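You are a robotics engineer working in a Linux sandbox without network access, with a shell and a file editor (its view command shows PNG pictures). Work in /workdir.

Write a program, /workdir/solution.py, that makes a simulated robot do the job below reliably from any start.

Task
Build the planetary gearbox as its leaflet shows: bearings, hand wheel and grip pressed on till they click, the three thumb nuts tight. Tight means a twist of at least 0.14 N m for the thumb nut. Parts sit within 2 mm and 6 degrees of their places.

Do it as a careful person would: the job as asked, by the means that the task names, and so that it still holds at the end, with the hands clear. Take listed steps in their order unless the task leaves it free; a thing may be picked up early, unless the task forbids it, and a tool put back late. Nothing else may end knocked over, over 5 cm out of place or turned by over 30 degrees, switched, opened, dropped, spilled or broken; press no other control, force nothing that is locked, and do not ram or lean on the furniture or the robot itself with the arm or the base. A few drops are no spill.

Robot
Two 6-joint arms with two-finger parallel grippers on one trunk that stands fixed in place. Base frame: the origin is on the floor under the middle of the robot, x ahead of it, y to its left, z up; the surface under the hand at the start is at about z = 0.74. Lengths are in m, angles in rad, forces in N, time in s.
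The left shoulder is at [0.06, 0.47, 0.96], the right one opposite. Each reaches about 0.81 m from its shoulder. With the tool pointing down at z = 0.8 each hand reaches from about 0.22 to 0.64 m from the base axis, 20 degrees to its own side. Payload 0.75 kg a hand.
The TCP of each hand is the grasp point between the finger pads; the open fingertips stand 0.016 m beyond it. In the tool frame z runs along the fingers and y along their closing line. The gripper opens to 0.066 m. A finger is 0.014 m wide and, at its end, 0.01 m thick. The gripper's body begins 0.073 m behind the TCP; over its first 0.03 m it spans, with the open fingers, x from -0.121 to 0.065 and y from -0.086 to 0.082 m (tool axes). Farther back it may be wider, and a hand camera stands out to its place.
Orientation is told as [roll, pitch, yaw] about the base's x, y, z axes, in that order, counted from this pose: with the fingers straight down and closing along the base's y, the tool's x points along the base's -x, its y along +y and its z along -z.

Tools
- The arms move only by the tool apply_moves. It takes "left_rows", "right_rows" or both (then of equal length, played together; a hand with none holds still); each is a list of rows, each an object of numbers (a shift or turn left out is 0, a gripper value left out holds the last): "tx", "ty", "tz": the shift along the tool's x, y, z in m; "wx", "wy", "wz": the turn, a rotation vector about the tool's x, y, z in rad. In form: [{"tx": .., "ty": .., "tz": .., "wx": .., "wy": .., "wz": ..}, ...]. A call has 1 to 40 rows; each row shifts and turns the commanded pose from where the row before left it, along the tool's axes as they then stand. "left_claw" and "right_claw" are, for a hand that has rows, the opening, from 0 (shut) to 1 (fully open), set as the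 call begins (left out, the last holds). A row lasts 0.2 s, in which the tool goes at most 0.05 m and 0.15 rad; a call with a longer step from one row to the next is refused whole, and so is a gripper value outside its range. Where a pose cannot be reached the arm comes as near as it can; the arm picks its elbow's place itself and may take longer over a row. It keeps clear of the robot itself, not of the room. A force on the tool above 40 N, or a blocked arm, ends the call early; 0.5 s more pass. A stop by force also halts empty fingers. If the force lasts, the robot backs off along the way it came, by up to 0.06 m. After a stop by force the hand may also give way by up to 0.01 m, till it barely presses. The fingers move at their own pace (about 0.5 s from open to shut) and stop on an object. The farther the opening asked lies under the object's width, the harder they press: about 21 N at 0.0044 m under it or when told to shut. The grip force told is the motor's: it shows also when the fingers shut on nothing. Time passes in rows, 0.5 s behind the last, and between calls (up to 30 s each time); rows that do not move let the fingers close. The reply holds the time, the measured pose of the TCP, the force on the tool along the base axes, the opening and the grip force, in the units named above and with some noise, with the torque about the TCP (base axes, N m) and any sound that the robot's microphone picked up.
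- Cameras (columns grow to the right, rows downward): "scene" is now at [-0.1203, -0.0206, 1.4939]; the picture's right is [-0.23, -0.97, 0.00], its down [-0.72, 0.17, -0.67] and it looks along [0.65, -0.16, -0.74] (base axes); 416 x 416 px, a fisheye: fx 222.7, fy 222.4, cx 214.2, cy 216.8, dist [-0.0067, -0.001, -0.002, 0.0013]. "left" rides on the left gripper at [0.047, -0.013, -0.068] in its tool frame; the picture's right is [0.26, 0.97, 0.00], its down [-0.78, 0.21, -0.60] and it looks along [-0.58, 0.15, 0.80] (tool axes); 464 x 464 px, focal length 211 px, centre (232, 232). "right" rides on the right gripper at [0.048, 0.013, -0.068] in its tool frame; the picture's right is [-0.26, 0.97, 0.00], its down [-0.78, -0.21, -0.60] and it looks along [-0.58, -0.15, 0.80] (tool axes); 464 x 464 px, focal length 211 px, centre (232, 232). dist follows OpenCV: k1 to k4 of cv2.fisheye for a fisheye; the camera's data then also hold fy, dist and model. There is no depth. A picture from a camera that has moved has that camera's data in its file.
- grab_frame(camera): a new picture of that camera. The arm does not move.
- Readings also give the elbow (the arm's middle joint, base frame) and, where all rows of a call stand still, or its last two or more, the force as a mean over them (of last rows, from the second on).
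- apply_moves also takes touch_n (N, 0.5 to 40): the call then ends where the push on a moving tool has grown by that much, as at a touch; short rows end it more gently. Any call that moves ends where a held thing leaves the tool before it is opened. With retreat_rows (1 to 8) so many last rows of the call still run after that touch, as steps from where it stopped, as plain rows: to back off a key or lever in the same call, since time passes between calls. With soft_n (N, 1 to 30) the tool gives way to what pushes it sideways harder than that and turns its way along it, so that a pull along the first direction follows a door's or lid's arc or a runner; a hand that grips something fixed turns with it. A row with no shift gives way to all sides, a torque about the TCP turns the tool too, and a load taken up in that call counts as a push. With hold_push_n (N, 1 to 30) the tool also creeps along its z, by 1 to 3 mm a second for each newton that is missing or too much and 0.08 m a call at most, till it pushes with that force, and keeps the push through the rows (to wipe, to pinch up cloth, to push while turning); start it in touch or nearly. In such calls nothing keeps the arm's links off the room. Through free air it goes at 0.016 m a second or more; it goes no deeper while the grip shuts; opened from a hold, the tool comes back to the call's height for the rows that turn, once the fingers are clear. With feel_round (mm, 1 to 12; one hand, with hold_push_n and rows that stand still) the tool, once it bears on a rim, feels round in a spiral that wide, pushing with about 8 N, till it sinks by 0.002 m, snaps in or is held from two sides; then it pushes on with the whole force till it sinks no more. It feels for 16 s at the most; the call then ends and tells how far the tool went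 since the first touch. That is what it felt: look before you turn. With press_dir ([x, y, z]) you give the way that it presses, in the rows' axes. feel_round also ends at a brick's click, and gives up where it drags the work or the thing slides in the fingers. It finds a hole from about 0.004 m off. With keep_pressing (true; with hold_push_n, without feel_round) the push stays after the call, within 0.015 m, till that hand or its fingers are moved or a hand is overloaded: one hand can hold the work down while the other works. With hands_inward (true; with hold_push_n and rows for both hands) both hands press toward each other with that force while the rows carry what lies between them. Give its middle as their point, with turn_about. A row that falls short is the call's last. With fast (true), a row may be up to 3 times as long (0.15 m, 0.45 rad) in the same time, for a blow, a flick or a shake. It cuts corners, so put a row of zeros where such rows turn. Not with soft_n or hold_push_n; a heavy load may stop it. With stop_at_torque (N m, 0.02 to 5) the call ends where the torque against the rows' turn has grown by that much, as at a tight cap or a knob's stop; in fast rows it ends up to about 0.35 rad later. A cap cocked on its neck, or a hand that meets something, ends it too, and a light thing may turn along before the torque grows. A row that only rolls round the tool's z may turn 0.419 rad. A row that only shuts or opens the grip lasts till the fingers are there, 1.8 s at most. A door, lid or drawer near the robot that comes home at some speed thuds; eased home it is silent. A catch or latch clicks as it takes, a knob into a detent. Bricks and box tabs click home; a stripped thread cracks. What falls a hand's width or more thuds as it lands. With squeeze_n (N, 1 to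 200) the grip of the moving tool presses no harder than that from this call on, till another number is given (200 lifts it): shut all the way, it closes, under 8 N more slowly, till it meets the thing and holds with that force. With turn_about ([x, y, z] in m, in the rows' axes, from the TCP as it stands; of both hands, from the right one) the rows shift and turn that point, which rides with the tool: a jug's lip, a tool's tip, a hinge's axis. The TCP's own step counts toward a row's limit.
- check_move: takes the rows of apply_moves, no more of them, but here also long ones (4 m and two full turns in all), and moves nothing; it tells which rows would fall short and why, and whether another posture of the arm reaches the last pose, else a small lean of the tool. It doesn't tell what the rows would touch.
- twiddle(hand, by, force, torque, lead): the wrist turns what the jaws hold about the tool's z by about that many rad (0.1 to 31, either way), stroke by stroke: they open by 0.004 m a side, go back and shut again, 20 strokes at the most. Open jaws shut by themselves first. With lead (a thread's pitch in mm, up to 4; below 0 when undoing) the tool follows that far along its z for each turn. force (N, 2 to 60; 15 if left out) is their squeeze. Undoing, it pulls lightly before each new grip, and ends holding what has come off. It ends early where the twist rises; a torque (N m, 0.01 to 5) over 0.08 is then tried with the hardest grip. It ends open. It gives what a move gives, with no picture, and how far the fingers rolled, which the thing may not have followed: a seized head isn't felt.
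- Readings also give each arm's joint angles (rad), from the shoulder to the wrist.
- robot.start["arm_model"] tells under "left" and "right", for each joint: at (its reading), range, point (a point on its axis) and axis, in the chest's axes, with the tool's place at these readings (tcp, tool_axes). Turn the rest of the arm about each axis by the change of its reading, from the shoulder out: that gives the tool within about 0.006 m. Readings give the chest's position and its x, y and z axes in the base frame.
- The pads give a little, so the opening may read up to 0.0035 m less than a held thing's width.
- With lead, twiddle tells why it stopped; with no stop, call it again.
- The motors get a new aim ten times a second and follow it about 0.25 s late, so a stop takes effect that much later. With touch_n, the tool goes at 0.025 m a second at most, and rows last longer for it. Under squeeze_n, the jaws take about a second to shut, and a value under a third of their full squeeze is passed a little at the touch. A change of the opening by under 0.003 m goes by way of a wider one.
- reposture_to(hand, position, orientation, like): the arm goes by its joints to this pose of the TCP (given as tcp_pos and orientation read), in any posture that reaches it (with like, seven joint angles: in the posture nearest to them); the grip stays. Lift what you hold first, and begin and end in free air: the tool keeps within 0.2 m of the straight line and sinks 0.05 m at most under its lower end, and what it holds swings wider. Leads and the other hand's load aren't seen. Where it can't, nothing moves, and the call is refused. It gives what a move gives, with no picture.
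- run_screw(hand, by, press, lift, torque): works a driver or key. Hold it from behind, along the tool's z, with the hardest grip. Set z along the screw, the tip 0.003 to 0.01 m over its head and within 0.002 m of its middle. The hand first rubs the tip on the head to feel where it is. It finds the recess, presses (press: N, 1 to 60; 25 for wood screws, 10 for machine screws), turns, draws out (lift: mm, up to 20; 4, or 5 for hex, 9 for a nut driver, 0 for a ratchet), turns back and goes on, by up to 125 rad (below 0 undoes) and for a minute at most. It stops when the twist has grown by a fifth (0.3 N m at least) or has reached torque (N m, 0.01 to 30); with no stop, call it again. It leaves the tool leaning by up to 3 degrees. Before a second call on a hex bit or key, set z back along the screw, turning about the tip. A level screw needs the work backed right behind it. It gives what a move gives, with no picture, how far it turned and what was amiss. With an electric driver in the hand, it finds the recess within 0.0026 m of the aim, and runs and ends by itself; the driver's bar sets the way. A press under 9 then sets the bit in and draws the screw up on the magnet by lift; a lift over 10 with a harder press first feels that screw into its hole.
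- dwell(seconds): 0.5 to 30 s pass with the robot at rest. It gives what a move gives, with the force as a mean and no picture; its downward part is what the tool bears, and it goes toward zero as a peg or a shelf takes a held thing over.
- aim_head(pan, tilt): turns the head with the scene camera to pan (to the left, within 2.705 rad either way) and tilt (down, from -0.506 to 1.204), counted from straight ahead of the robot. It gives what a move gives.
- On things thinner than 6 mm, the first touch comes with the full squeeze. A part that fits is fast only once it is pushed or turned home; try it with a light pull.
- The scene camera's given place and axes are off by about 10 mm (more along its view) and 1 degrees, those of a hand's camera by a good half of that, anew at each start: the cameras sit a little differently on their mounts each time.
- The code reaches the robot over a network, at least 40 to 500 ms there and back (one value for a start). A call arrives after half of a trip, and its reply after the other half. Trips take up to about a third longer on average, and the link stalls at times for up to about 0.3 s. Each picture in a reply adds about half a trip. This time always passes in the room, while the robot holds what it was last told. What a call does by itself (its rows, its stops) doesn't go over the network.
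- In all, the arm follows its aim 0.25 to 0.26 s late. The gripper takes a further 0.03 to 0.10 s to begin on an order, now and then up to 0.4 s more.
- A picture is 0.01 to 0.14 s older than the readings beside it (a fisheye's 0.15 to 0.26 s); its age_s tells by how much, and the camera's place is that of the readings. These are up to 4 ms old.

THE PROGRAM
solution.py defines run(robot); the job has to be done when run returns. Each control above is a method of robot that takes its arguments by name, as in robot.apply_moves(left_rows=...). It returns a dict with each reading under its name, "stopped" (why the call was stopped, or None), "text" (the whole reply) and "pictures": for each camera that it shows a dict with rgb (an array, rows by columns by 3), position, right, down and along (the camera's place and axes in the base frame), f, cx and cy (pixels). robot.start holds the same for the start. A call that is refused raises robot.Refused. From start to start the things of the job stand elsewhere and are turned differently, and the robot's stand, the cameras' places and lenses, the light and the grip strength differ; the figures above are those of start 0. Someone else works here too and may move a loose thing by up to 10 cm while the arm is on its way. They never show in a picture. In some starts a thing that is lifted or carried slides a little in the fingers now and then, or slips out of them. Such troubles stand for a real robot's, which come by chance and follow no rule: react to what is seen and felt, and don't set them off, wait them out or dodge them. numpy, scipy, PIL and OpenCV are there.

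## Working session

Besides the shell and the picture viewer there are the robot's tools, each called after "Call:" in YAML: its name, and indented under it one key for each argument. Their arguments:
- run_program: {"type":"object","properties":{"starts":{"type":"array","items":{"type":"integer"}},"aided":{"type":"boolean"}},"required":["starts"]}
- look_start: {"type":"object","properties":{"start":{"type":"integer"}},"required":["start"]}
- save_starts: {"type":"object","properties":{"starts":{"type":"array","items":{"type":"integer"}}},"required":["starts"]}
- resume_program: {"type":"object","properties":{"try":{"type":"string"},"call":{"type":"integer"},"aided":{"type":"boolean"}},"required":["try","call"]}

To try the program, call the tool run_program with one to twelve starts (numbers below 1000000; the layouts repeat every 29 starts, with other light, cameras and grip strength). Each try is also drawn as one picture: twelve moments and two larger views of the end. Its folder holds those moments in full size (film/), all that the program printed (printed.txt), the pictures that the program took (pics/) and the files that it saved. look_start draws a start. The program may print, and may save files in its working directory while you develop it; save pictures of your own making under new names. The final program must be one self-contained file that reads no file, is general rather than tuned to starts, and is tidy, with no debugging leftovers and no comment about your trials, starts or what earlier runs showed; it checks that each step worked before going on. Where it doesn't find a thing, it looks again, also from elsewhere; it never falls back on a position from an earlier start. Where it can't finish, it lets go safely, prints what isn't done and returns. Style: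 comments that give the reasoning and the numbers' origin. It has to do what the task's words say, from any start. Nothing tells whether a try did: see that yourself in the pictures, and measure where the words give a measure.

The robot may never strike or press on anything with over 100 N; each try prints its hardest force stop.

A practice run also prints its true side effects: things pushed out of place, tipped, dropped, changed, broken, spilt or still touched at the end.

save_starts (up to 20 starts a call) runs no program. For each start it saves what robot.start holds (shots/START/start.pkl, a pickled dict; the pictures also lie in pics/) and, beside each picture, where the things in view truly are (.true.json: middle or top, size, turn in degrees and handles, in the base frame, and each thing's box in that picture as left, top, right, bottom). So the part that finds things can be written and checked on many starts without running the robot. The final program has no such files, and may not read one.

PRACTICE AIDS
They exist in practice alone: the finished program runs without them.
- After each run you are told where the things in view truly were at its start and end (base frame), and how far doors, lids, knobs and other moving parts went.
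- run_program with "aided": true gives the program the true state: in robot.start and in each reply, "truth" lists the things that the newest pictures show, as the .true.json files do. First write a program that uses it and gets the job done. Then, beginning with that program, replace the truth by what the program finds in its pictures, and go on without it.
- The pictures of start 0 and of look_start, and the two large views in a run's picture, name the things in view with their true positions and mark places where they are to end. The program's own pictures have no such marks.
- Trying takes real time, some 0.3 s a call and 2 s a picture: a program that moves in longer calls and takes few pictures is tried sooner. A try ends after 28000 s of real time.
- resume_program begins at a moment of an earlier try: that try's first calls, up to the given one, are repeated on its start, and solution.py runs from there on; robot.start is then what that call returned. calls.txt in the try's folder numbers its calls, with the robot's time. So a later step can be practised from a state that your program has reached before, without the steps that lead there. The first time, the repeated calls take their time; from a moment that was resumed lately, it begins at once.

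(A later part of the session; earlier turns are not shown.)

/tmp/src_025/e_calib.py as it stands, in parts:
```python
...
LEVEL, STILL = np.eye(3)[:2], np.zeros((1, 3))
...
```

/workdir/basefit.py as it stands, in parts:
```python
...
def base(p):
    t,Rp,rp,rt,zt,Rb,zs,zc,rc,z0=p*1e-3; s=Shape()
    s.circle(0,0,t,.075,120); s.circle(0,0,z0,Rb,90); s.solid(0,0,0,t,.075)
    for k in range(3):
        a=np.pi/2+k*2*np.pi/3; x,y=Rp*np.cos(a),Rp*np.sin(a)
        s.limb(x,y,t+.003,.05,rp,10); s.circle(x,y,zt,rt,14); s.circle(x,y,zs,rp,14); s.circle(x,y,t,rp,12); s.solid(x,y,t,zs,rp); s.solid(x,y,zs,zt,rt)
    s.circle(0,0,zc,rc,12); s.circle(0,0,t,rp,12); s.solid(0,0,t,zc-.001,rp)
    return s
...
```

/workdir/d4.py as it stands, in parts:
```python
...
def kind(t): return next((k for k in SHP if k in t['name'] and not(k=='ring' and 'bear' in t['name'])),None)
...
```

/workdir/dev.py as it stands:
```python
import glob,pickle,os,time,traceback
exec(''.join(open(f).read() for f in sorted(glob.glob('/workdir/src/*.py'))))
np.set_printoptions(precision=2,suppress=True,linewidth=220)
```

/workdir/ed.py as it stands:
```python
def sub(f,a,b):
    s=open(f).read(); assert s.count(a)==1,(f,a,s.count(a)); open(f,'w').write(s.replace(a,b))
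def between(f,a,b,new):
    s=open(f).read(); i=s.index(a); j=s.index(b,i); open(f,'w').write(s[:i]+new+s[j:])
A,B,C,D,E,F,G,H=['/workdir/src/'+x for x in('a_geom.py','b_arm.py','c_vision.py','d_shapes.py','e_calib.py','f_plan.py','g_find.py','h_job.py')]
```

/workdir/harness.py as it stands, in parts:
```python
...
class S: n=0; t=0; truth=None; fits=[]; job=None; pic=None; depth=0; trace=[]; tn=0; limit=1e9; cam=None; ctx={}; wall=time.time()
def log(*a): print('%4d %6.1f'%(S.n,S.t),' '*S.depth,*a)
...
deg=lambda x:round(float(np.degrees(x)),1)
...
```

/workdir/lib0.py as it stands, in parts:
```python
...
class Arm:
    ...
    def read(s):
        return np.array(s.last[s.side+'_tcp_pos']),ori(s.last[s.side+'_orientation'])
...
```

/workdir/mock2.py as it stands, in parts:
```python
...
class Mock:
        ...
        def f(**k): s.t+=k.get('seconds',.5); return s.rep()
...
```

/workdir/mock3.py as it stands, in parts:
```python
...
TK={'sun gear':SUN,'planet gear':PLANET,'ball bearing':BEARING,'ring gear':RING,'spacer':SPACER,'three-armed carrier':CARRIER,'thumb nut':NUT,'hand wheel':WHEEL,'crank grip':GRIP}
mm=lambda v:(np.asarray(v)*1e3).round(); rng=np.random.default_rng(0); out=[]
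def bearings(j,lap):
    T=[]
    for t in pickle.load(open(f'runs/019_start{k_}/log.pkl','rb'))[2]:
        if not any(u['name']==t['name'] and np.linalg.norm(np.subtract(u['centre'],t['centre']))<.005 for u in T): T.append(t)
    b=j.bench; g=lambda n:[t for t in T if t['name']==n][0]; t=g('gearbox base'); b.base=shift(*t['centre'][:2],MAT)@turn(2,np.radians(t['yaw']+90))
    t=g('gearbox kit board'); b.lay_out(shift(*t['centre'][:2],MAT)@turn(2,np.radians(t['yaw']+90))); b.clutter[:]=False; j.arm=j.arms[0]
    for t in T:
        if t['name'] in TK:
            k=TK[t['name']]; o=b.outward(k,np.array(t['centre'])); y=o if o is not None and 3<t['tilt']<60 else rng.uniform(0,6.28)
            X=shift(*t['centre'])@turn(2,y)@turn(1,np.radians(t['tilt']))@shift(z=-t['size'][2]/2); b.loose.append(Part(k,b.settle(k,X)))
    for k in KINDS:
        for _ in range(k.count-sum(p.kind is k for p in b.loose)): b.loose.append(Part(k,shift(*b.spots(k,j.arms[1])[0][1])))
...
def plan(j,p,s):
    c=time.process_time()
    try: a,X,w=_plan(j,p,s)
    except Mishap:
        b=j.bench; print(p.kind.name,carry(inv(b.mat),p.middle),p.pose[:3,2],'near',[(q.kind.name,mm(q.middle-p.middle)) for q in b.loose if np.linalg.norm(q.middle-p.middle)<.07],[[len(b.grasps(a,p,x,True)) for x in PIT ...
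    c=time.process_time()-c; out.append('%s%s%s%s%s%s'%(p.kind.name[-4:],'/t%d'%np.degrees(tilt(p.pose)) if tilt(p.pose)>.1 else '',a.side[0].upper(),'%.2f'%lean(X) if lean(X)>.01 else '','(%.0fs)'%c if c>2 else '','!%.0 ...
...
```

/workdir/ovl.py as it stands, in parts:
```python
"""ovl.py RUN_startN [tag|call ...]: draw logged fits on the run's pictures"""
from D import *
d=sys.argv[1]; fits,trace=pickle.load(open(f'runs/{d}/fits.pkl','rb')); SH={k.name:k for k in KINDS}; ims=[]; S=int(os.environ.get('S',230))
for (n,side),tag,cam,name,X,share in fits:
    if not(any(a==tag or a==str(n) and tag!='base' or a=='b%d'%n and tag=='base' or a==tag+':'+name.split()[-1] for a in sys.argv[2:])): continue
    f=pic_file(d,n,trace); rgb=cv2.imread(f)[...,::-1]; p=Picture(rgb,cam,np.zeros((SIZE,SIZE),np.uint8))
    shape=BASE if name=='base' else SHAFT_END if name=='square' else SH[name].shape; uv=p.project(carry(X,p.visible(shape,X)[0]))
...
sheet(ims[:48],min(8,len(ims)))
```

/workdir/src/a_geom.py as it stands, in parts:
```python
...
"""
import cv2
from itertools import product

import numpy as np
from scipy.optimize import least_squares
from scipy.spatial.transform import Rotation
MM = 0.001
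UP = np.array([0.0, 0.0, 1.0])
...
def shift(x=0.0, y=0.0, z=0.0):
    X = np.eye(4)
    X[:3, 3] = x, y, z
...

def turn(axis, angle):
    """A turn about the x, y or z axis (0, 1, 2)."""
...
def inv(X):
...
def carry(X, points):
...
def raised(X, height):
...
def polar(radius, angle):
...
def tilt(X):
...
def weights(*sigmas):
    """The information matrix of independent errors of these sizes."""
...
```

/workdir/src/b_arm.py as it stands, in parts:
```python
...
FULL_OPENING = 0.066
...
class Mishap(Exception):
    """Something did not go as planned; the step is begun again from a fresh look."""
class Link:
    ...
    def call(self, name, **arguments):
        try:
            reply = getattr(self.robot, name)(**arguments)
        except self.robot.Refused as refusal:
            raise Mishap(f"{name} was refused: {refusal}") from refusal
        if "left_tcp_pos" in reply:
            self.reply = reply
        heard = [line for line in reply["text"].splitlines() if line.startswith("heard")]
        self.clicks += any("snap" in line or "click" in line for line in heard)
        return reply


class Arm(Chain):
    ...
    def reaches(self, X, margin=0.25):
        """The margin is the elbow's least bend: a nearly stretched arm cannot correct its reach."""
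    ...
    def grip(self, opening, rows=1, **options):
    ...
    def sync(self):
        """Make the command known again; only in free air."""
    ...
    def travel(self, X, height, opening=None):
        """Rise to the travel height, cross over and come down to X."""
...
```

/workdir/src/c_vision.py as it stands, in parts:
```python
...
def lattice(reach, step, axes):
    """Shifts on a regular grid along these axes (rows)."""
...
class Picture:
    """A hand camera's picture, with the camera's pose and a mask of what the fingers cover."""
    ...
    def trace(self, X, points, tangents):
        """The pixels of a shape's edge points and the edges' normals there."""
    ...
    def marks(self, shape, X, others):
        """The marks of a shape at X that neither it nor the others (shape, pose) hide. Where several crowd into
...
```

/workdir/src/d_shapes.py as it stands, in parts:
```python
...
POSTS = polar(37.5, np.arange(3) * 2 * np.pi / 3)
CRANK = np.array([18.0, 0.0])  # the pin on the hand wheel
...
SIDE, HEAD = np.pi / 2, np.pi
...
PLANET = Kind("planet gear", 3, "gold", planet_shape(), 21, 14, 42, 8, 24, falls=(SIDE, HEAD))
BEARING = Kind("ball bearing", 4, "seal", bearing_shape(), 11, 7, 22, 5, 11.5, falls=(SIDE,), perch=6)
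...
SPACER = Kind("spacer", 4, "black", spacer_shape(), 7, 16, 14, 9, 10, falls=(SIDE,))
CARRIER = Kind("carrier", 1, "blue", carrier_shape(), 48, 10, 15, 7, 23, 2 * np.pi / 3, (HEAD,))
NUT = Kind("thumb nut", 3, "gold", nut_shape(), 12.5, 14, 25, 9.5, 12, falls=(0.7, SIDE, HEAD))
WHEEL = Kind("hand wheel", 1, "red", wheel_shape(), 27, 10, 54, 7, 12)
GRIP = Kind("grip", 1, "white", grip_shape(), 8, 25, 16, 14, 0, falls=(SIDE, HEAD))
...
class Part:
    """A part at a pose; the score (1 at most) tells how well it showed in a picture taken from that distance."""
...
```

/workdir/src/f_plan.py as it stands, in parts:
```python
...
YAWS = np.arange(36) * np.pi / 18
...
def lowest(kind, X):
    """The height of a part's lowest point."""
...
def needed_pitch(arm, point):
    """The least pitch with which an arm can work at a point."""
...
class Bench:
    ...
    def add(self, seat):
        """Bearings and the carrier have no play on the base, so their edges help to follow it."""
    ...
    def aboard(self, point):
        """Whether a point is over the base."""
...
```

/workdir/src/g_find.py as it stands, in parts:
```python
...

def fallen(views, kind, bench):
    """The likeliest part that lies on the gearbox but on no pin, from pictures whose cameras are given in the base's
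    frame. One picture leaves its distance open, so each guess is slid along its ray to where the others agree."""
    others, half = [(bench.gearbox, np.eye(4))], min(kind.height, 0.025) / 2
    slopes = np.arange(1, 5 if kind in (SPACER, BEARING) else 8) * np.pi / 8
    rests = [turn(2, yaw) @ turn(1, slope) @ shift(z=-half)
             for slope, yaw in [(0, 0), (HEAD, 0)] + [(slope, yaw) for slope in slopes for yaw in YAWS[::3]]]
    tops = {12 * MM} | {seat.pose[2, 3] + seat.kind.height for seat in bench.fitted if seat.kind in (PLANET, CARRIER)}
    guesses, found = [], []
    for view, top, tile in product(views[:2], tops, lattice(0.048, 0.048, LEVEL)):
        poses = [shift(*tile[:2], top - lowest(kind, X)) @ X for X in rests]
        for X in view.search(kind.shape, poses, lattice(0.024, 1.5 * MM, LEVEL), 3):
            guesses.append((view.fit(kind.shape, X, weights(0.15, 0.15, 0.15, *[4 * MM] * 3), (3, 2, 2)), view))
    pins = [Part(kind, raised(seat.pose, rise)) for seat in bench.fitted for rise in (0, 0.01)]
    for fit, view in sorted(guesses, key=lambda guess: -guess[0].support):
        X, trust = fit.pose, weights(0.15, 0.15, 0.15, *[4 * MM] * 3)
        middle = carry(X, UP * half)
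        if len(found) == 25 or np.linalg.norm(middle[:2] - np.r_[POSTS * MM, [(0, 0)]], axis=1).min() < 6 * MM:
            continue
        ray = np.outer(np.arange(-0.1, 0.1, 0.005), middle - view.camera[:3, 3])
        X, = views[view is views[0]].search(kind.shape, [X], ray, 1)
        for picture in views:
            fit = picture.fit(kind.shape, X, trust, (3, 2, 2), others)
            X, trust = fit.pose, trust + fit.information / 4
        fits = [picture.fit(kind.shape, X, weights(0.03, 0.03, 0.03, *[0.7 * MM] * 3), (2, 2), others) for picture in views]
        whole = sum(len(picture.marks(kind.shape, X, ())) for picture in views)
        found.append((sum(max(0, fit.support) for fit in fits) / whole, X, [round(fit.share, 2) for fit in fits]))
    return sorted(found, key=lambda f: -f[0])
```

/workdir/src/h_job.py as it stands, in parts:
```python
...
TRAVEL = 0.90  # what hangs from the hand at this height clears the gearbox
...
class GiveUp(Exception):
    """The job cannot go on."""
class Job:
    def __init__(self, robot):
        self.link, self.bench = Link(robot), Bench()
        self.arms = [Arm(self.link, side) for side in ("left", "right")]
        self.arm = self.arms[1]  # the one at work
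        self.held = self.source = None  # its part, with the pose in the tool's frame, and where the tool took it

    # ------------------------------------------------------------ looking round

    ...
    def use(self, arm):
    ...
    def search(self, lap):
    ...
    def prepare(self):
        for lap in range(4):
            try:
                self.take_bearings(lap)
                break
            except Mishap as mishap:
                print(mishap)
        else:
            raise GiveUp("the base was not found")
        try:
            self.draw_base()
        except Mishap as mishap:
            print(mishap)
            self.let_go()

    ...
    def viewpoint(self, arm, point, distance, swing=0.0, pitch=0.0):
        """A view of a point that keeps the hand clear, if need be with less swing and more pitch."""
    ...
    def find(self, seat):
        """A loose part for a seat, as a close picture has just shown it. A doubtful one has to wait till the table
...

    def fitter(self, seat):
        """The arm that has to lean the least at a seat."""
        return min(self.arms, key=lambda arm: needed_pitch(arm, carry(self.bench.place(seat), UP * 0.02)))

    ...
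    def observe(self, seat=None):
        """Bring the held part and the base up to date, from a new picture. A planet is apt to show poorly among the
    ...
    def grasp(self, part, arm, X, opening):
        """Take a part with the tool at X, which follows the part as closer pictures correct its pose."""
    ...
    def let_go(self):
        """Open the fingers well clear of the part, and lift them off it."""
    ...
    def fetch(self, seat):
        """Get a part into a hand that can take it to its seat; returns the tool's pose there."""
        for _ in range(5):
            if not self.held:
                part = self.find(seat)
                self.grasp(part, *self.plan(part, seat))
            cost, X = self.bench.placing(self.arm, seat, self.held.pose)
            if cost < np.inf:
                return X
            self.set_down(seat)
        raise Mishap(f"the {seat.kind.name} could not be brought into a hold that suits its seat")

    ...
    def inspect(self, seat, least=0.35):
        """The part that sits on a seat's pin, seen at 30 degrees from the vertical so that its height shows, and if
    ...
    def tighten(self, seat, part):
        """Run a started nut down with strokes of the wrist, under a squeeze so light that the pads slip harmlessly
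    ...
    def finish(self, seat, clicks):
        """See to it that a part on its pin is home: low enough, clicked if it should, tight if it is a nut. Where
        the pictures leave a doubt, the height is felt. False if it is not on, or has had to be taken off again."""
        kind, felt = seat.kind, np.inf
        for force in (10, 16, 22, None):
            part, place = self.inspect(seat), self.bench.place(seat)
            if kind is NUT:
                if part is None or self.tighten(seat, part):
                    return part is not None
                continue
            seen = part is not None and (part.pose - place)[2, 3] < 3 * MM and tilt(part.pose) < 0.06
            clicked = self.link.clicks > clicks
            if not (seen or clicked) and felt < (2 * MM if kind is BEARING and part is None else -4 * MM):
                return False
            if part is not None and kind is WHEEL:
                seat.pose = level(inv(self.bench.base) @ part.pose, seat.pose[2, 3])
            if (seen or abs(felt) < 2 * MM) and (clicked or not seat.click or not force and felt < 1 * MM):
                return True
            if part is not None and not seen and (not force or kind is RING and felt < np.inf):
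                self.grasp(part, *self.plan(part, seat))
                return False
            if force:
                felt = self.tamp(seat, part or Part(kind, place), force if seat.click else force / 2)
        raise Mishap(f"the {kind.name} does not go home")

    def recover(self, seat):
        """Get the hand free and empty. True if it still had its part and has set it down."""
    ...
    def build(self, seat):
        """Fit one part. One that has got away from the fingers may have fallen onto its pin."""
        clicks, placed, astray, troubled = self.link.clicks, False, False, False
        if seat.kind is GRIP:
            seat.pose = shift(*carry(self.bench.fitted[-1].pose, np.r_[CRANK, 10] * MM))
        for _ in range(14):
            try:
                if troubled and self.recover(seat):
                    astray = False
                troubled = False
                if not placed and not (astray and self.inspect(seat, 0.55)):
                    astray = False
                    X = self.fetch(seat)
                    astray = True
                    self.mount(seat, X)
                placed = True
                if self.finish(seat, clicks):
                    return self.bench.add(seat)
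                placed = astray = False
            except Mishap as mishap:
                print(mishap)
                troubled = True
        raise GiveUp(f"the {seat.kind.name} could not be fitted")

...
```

View /workdir/v/a.png

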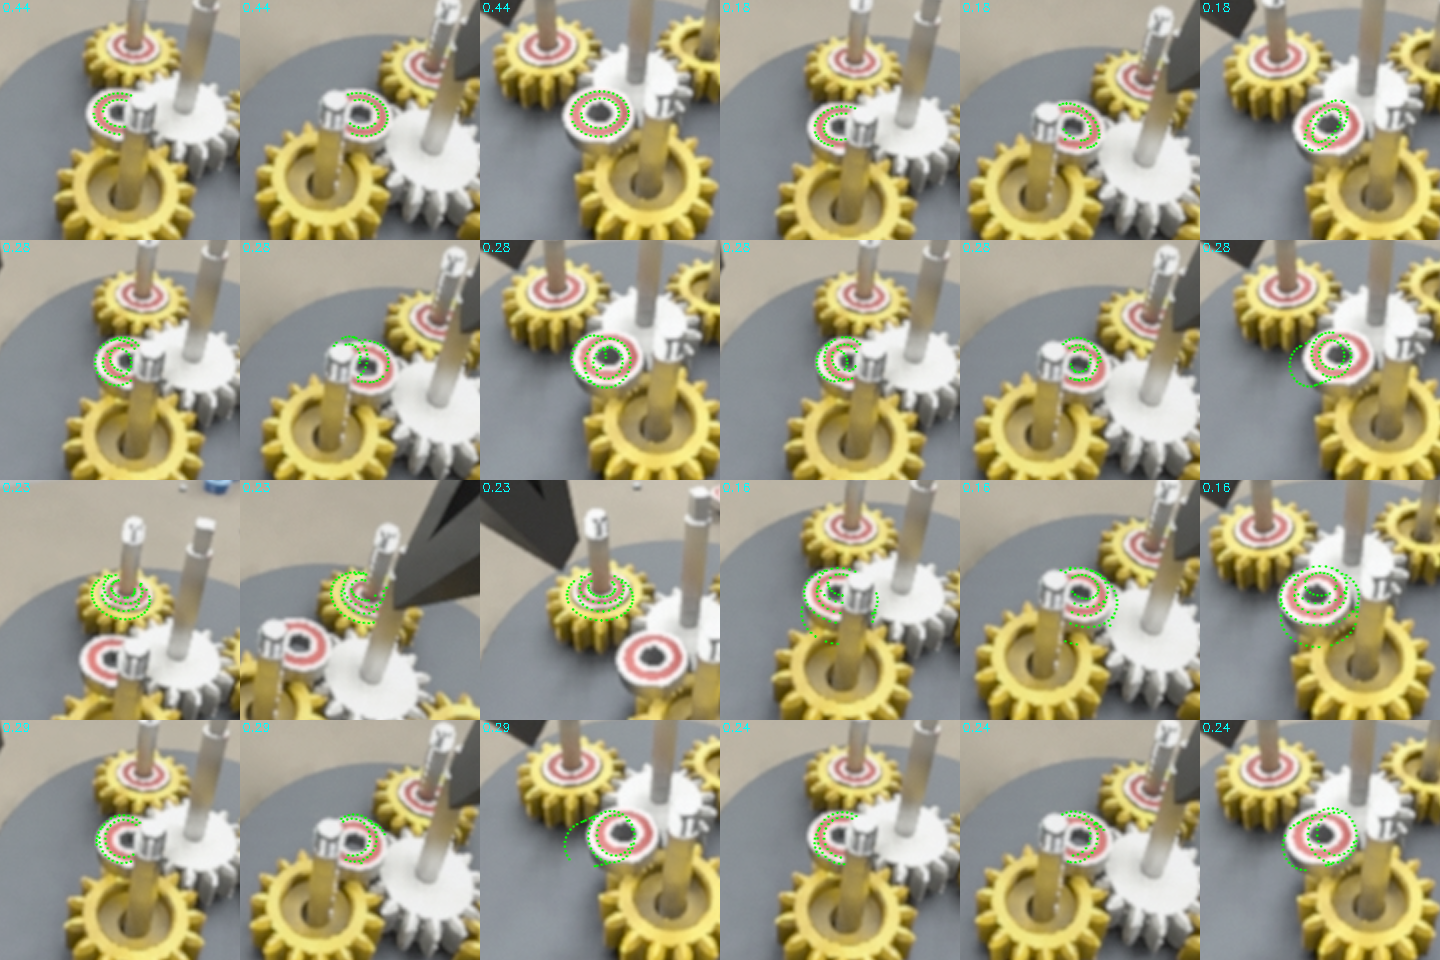

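```bash
cd /workdir && PYTHONPATH=. python3 - <<'E'
from ed import *
sub(A,'''import cv2
from itertools import product

import numpy''','''from itertools import product

import cv2
import numpy''')
s=open(G).read(); s=s[:s.index('def fallen(')]+'''def fallen(views, kind, bench):
    """The likeliest part that lies on the gearbox but on no pin, from pictures whose cameras are given in the base's
    frame. One picture leaves its distance open, so each guess is slid along its ray to where the others agree."""
    others, half = [(bench.gearbox, np.eye(4))], min(kind.height, 0.025) / 2
    slopes = np.arange(1, 5 if kind in (SPACER, BEARING) else 8) * np.pi / 8
    rests = [turn(2, yaw) @ turn(1, slope) @ shift(z=-half)
             for slope, yaw in [(0, 0), (HEAD, 0)] + [(slope, yaw) for slope in slopes for yaw in YAWS[::3]]]
    tops = [0.019] + [0.053] * any(seat.kind is CARRIER for seat in bench.fitted)
    guesses, found = [], []
    for view, top, tile in product(views[:2], tops, lattice(0.048, 0.048, LEVEL)):
        poses = [shift(*tile[:2], top - lowest(kind, X)) @ X for X in rests]
        for X in view.search(kind.shape, poses, lattice(0.024, 2 * MM, LEVEL), 5):
            guesses.append((view.fit(kind.shape, X, weights(0.15, 0.15, 0.15, *[4 * MM] * 3), (3, 2, 2)), view))
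    for fit, view in sorted(guesses, key=lambda guess: -guess[0].support):
        X, trust = fit.pose, weights(0.15, 0.15, 0.15, *[4 * MM] * 3)
        middle = carry(X, UP * half)
        if len(found) == 25 or np.linalg.norm(middle[:2] - np.r_[POSTS * MM, [(0, 0)]], axis=1).min() < 6 * MM:
            continue
        ray = np.outer(np.arange(-0.1, 0.1, 0.005), middle - view.camera[:3, 3])
        X, = views[view is views[0]].search(kind.shape, [X], ray, 1)
        for picture in views:
            fit = picture.fit(kind.shape, X, trust, (3, 2, 2), others)
            X, trust = fit.pose, trust + fit.information / 4
        fits = [picture.fit(kind.shape, X, weights(0.03, 0.03, 0.03, *[0.7 * MM] * 3), (2, 2), others) for picture in views]
        whole = sum(len(picture.marks(kind.shape, X, ())) for picture in views)
        found.append((sum(max(0, fit.support) for fit in fits) / whole, X, [round(fit.share, 2) for fit in fits]))
    return sorted(found, key=lambda f: -f[0])
'''; open(G,'w').write(s)
sub(H,'''    def fitter(self, seat):''','''    def stray(self, seat):
        """A part for this seat that has fallen onto the gearbox, or None."""
        bench, views = self.bench, []
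        self.use(min(self.arms, key=lambda arm: needed_pitch(arm, carry(bench.base, UP * 0.03))))
        for swing, pitch in ((-0.8, 0.3), (0.8, 0.3), (0, 0)):
            self.arm.travel(self.viewpoint(self.arm, carry(bench.base, UP * 0.03), 0.18, swing, pitch), TRAVEL,
                            FULL_OPENING)
            picture = self.observe()
            views.insert(0, Picture(picture.rgb, inv(bench.base) @ picture.camera, picture.covered))
        return self.judge(views, seat.kind)

    def fitter(self, seat):''')
sub(H,'''                part = self.find(seat)
                self.grasp(part, *self.plan(part, seat))
''','''                part = self.lost and self.stray(seat) or self.find(seat)
                self.lost = self.bench.aboard(part.middle)
                self.grasp(part, *self.plan(part, seat))
                self.lost = False
''')
sub(H,'''and where the tool took it
''','''and where the tool took it
        self.lost = False  # whether a part may have fallen onto the gearbox
''')
sub(H,'''                    print(mishap)
        self.let_go()
        arm.sync()
        return False
''','''                    print(mishap)
        self.lost |= bool(self.held) and np.hypot(*(arm.tool - self.bench.base)[:2, 3]) < 0.25
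        self.let_go()
        arm.sync()
        return False
''')
between(H,'''        clicks, placed, astray, troubled =''','''        raise GiveUp(f"the {seat.kind.name} could not be fitted")''','''        clicks, placed, astray, troubled, patience = self.link.clicks, False, False, False, 14
        if seat.kind is GRIP:
            seat.pose = shift(*carry(self.bench.fitted[-1].pose, np.r_[CRANK, 10] * MM))
        while patience > 0:
            try:
                if troubled and self.recover(seat):
                    astray = False
                troubled = False
                if not placed and not (astray and self.inspect(seat, 0.55)):
                    astray = False
                    X = self.fetch(seat)
                    astray = True
                    self.mount(seat, X)
                placed, self.lost = True, False
                if self.finish(seat, clicks):
                    return self.bench.add(seat)
                placed, astray, self.lost = False, False, not self.held
            except Mishap as mishap:
                print(mishap)
                troubled = True
            patience -= 4 if placed else 1  # finish() has already made several tries of its own
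''')
sub(H,'''            if kind is NUT:
                if part is None or self.tighten(seat, part):
                    return part is not None
                continue
''','''            if kind is NUT:
                if part is not None and force == 22 and (part.pose - place)[2, 3] < -3 * MM:
                    part.pose = raised(place, kind.height) @ turn(0, HEAD)  # on its head, it has slid past the thread
                    self.grasp(part, *self.plan(part, seat))
                    return False
                if part is None or self.tighten(seat, part):
                    return part is not None
                continue
''')
E
cat > drop.py <<'E'
"""practice only: drops parts over the gearbox, and judges strays by the truth"""
from harness import *
import harness,dev
def main(robot):
    rng=np.random.default_rng(int(abs(robot.start['right_tcp_pos'][1])*1e4)+int(robot.start['left_tcp_pos'][0]*1e4)); mode=rng.random()
    P={PLANET:.15,BEARING:.25,SPACER:.4,NUT:.5,WHEEL:.5,GRIP:.8} if mode<.6 else {BEARING:.1,SPACER:.2,NUT:.7,WHEEL:.6,GRIP:.8}
    _mount=Job.mount; done=set(); S.limit=2500
    def mount(j,seat,X):
        first=id(seat) not in done; done.add(id(seat))
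        if first and rng.random()<P.get(seat.kind,0):
            at=carry(j.bench.base,np.r_[polar(.065*np.sqrt(rng.random()),rng.random()*6.28),0]); Y=X.copy(); Y[:2,3]=at[:2]; Y[2,3]=max(TRAVEL-.03,X[2,3]+seat.entry+.02)
            if j.arm.reaches(Y):
                j.arm.travel(Y,TRAVEL); log('DROP',seat.kind.name); j.arm.grip(.066,3); j.arm.grip(0,3); raise Mishap('dropped')
        return _mount(j,seat,X)
    Job.mount=mount
    def judge(j,views,kind):
        b=j.bench; ns=[n for n in sorted(S.ctx)][-3:][::-1]; T=[]
        for n in ns:
            tr=S.trace[n-1][2].get('truth') or []; B=[u for u in tr if u['name']=='gearbox base']
            for t in tr:
                if TK.get(t['name']) is kind and B:
                    m=carry(inv(b.base),np.array(t['centre'])-np.r_[np.array(B[0]['centre'][:2])-b.base[:2,3],0])
                    if np.hypot(*m[:2])<.085 and np.linalg.norm(m[:2]-np.r_[POSTS*MM,[(0,0)]],axis=1).min()>.004: T.append((m,t['tilt']))
        R=fallen(views,kind,b); mid=lambda X:Part(kind,X).middle
        log('STRAY',kind.name,ns,'true',[(mm(m),t) for m,t in T[:1]],'found',[(round(s,2),mm(mid(X)),int(deg(tilt(X))),list(map(float,sh))) for s,X,sh in R[:2]])
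        if not T: return None
        ok=[r for r in R if np.linalg.norm(mid(r[1])-T[0][0])<.007 and min(abs(deg(tilt(r[1]))-T[0][1]),abs(180-deg(tilt(r[1]))-T[0][1]) if kind in (SPACER,BEARING) else 999)<20]
        if not ok:
            half=min(kind.height,.025)/2; poses=[shift(*T[0][0])@turn(2,y)@turn(1,np.radians(T[0][1]))@shift(z=-half) for y in YAWS]; fits=[]
            for X in views[0].search(kind.shape,poses,lattice(.004,.001,np.eye(3)),6):
                trust=weights(.1,.1,.1,.003,.003,.003); s=0
                for p in views: f=p.fit(kind.shape,X,trust,(3,2,2),[(b.gearbox,np.eye(4))]); X=f.pose; trust=trust+f.information/4; s+=max(f.support,0)
                fits.append((s,X))
            ok=[max(fits,key=lambda f:f[0])]; log('  seeded',ok[0][0],mm(mid(ok[0][1])))
        else: log('  rank',[r is ok[0] for r in R].index(True),round(ok[0][0],2))
        return Part(kind,b.base@ok[0][1])
    Job.judge=judge
    harness.main(robot)
E
cat mock3.py | cut -c1-200 | head -60
```

```text
"""dry run of the planning and motion logic with the vision stubbed out"""
import sys,json
from dev import *
import dev
src=open('mock2.py').read(); exec(src[src.index('class Mock'):src.index("k=sys.argv[1]")].replace('np.linalg.norm(w)<=.15','np.linalg.norm(w)<=(.15 if len(r)>1 else .419)'))
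TK={'sun gear':SUN,'planet gear':PLANET,'ball bearing':BEARING,'ring gear':RING,'spacer':SPACER,'three-armed carrier':CARRIER,'thumb nut':NUT,'hand wheel':WHEEL,'crank grip':GRIP}
mm=lambda v:(np.asarray(v)*1e3).round(); rng=np.random.default_rng(0); out=[]
def bearings(j,lap):
    T=[]
    for t in pickle.load(open(f'runs/019_start{k_}/log.pkl','rb'))[2]:
        if not any(u['name']==t['name'] and np.linalg.norm(np.subtract(u['centre'],t['centre']))<.005 for u in T): T.append(t)
    b=j.bench; g=lambda n:[t for t in T if t['name']==n][0]; t=g('gearbox base'); b.base=shift(*t['centre'][:2],MAT)@turn(2,np.radians(t['yaw']+90))
    t=g('gearbox kit board'); b.lay_out(shift(*t['centre'][:2],MAT)@turn(2,np.radians(t['yaw']+90))); b.clutter[:]=False; j.arm=j.arms[0]
    for t in T:
        if t['name'] in TK:
            k=TK[t['name']]; o=b.outward(k,np.array(t['centre'])); y=o if o is not None and 3<t['tilt']<60 else rng.uniform(0,6.28)
            X=shift(*t['centre'])@turn(2,y)@turn(1,np.radians(t['tilt']))@shift(z=-t['size'][2]/2); b.loose.append(Part(k,b.settle(k,X)))
    for k in KINDS:
        for _ in range(k.count-sum(p.kind is k for p in b.loose)): b.loose.append(Part(k,shift(*b.spots(k,j.arms[1])[0][1])))
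Job.take_bearings=bearings; dev.note=lambda *a:None; dev.locate=lambda p,part,b:Fit(part.pose,0,1,1); Arm.look=lambda a:None; Arm.drag=lambda a,q:0*q
Job.see_crank=Job.see_held=Job.see_base=Job.see_loose=Job.probe=lambda *a,**k:None; Bench.grounded=lambda b,k,X,p:X
def sight(j,p,s): j.link.clicks+=getattr(s,'n',0); s.n=1; return Fit(j.bench.place(s),0,1,1)
Job.sight=sight; Job.twist=lambda j,a:(j.arm.roll(a),1)[1]
_plan=Job.plan
def plan(j,p,s):
    c=time.process_time()
    try: a,X,w=_plan(j,p,s)
    except Mishap:
        b=j.bench; print(p.kind.name,carry(inv(b.mat),p.middle),p.pose[:3,2],'near',[(q.kind.name,mm(q.middle-p.middle)) for q in b.loose if np.linalg.norm(q.middle-p.middle)<.07],[[len(b.grasps(a,p,x
    c=time.process_time()-c; out.append('%s%s%s%s%s%s'%(p.kind.name[-4:],'/t%d'%np.degrees(tilt(p.pose)) if tilt(p.pose)>.1 else '',a.side[0].upper(),'%.2f'%lean(X) if lean(X)>.01 else '','(%.0fs)'%c 
Job.plan=plan; _sd=Job.set_down
def sd(j,s):
    _sd(j,s); p=j.bench.loose[-1]; t=tilt(p.pose); out[-1]+='>%.2f,%.2f t%d'%(*p.pose[:2,3],np.degrees(t))
    if min(t,np.pi-t)<.4: p.pose=level(p.pose,MAT)
Job.set_down=sd; _dr=Bench.drawing
def dr(b,a):
    w=_dr(b,a); out.append('draw%d,%d'%tuple(mm(w[:2]))); return w
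Bench.drawing=dr; _st=Job.stance
def st(j,p,pad,o,part=None):
    a,X=_st(j,p,pad,o,part)
    if part and part.kind is NUT: out.append('N%.2f/%.2f'%(lean(X),a.inverse(X)[2]))
    return a,X
Job.stance=st
if os.environ.get('X'): exec(os.environ['X'])
for k_ in sys.argv[1:]:
    k=k_; m=Mock(k); rng=np.random.default_rng(int(k)+int(os.environ.get('SEED',0))); out.clear(); c=time.process_time()
    try: dev.run(m)
    except Exception: print(traceback.format_exc()[-600:]); break
    print(k,'t%.0f cpu%.0f'%(m.t,time.process_time()-c),' '.join(o for o in out if len(o)>5))
```

```bash
cd /workdir && sed -i 's/Job.see_crank=Job.see_held=Job.see_base=Job.see_loose=Job.probe=lambda \*a,\*\*k:None/Job.see_crank=Job.see_held=Job.see_base=Job.see_loose=Job.probe=lambda *a,**k:Fit(0,0,1,1)/' mock3.py && SEED=1 timeout 400 python3 mock3.py 17 4 | cut -c1-600; python3 -c "import drop"; cat > solution.py <<'E'
import sys; sys.path.insert(0,'/workdir')
import drop
def run(robot): drop.main(robot)
E
rm -rf /tmp/src_026; cp -r src /tmp/src_026
```

```text
17 t1139 cpu53 draw-20,35 gearR0.40(2s) gearR0.40 gearR0.05(3s)>0.36,-0.03 t0 gearL0.05 ringR0.40(3s) ringR0.30(3s) ringR(3s)>0.36,-0.02 t0 ringL0.05 acerL0.50>0.54,0.33 t0 acerR0.30(3s) acerR0.50(3s) rierR0.60>0.39,-0.10 t0 rierL0.30(4s) ringR0.40(4s) N0.00/1.29 N0.00/0.78  nutL0.50>0.55,0.34 t0 N0.00/1.16 acer/t90L0.60(6s)>0.55,0.36 t89 acer/t89L0.85(3s)>0.47,0.19 t9 gripL0.40
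4 t1188 cpu62 draw-25,25 gearR0.50(2s)>0.36,-0.02 t0 gearL0.05 gear/t22R(5s) gear/t15R ringL0.50(3s) ringR0.50(3s)>0.35,-0.01 t0 ringR0.20 acerR0.50(6s)>0.38,-0.02 t0 acerL0.05 acerR0.50(7s)>0.38,-0.02 t0 acerL0.05 acerR0.20 rierL0.70>0.56,0.27 t0 ringR0.40(6s) N0.00/1.04 N0.00/1.45 N0.00/1.13 acer/t90L0.60(6s)>0.54,0.36 t90 acer/t90L0.85(3s)>0.47,0.19 t9 gripR0.50>0.38,-0.02 t0 gripL0.05
```

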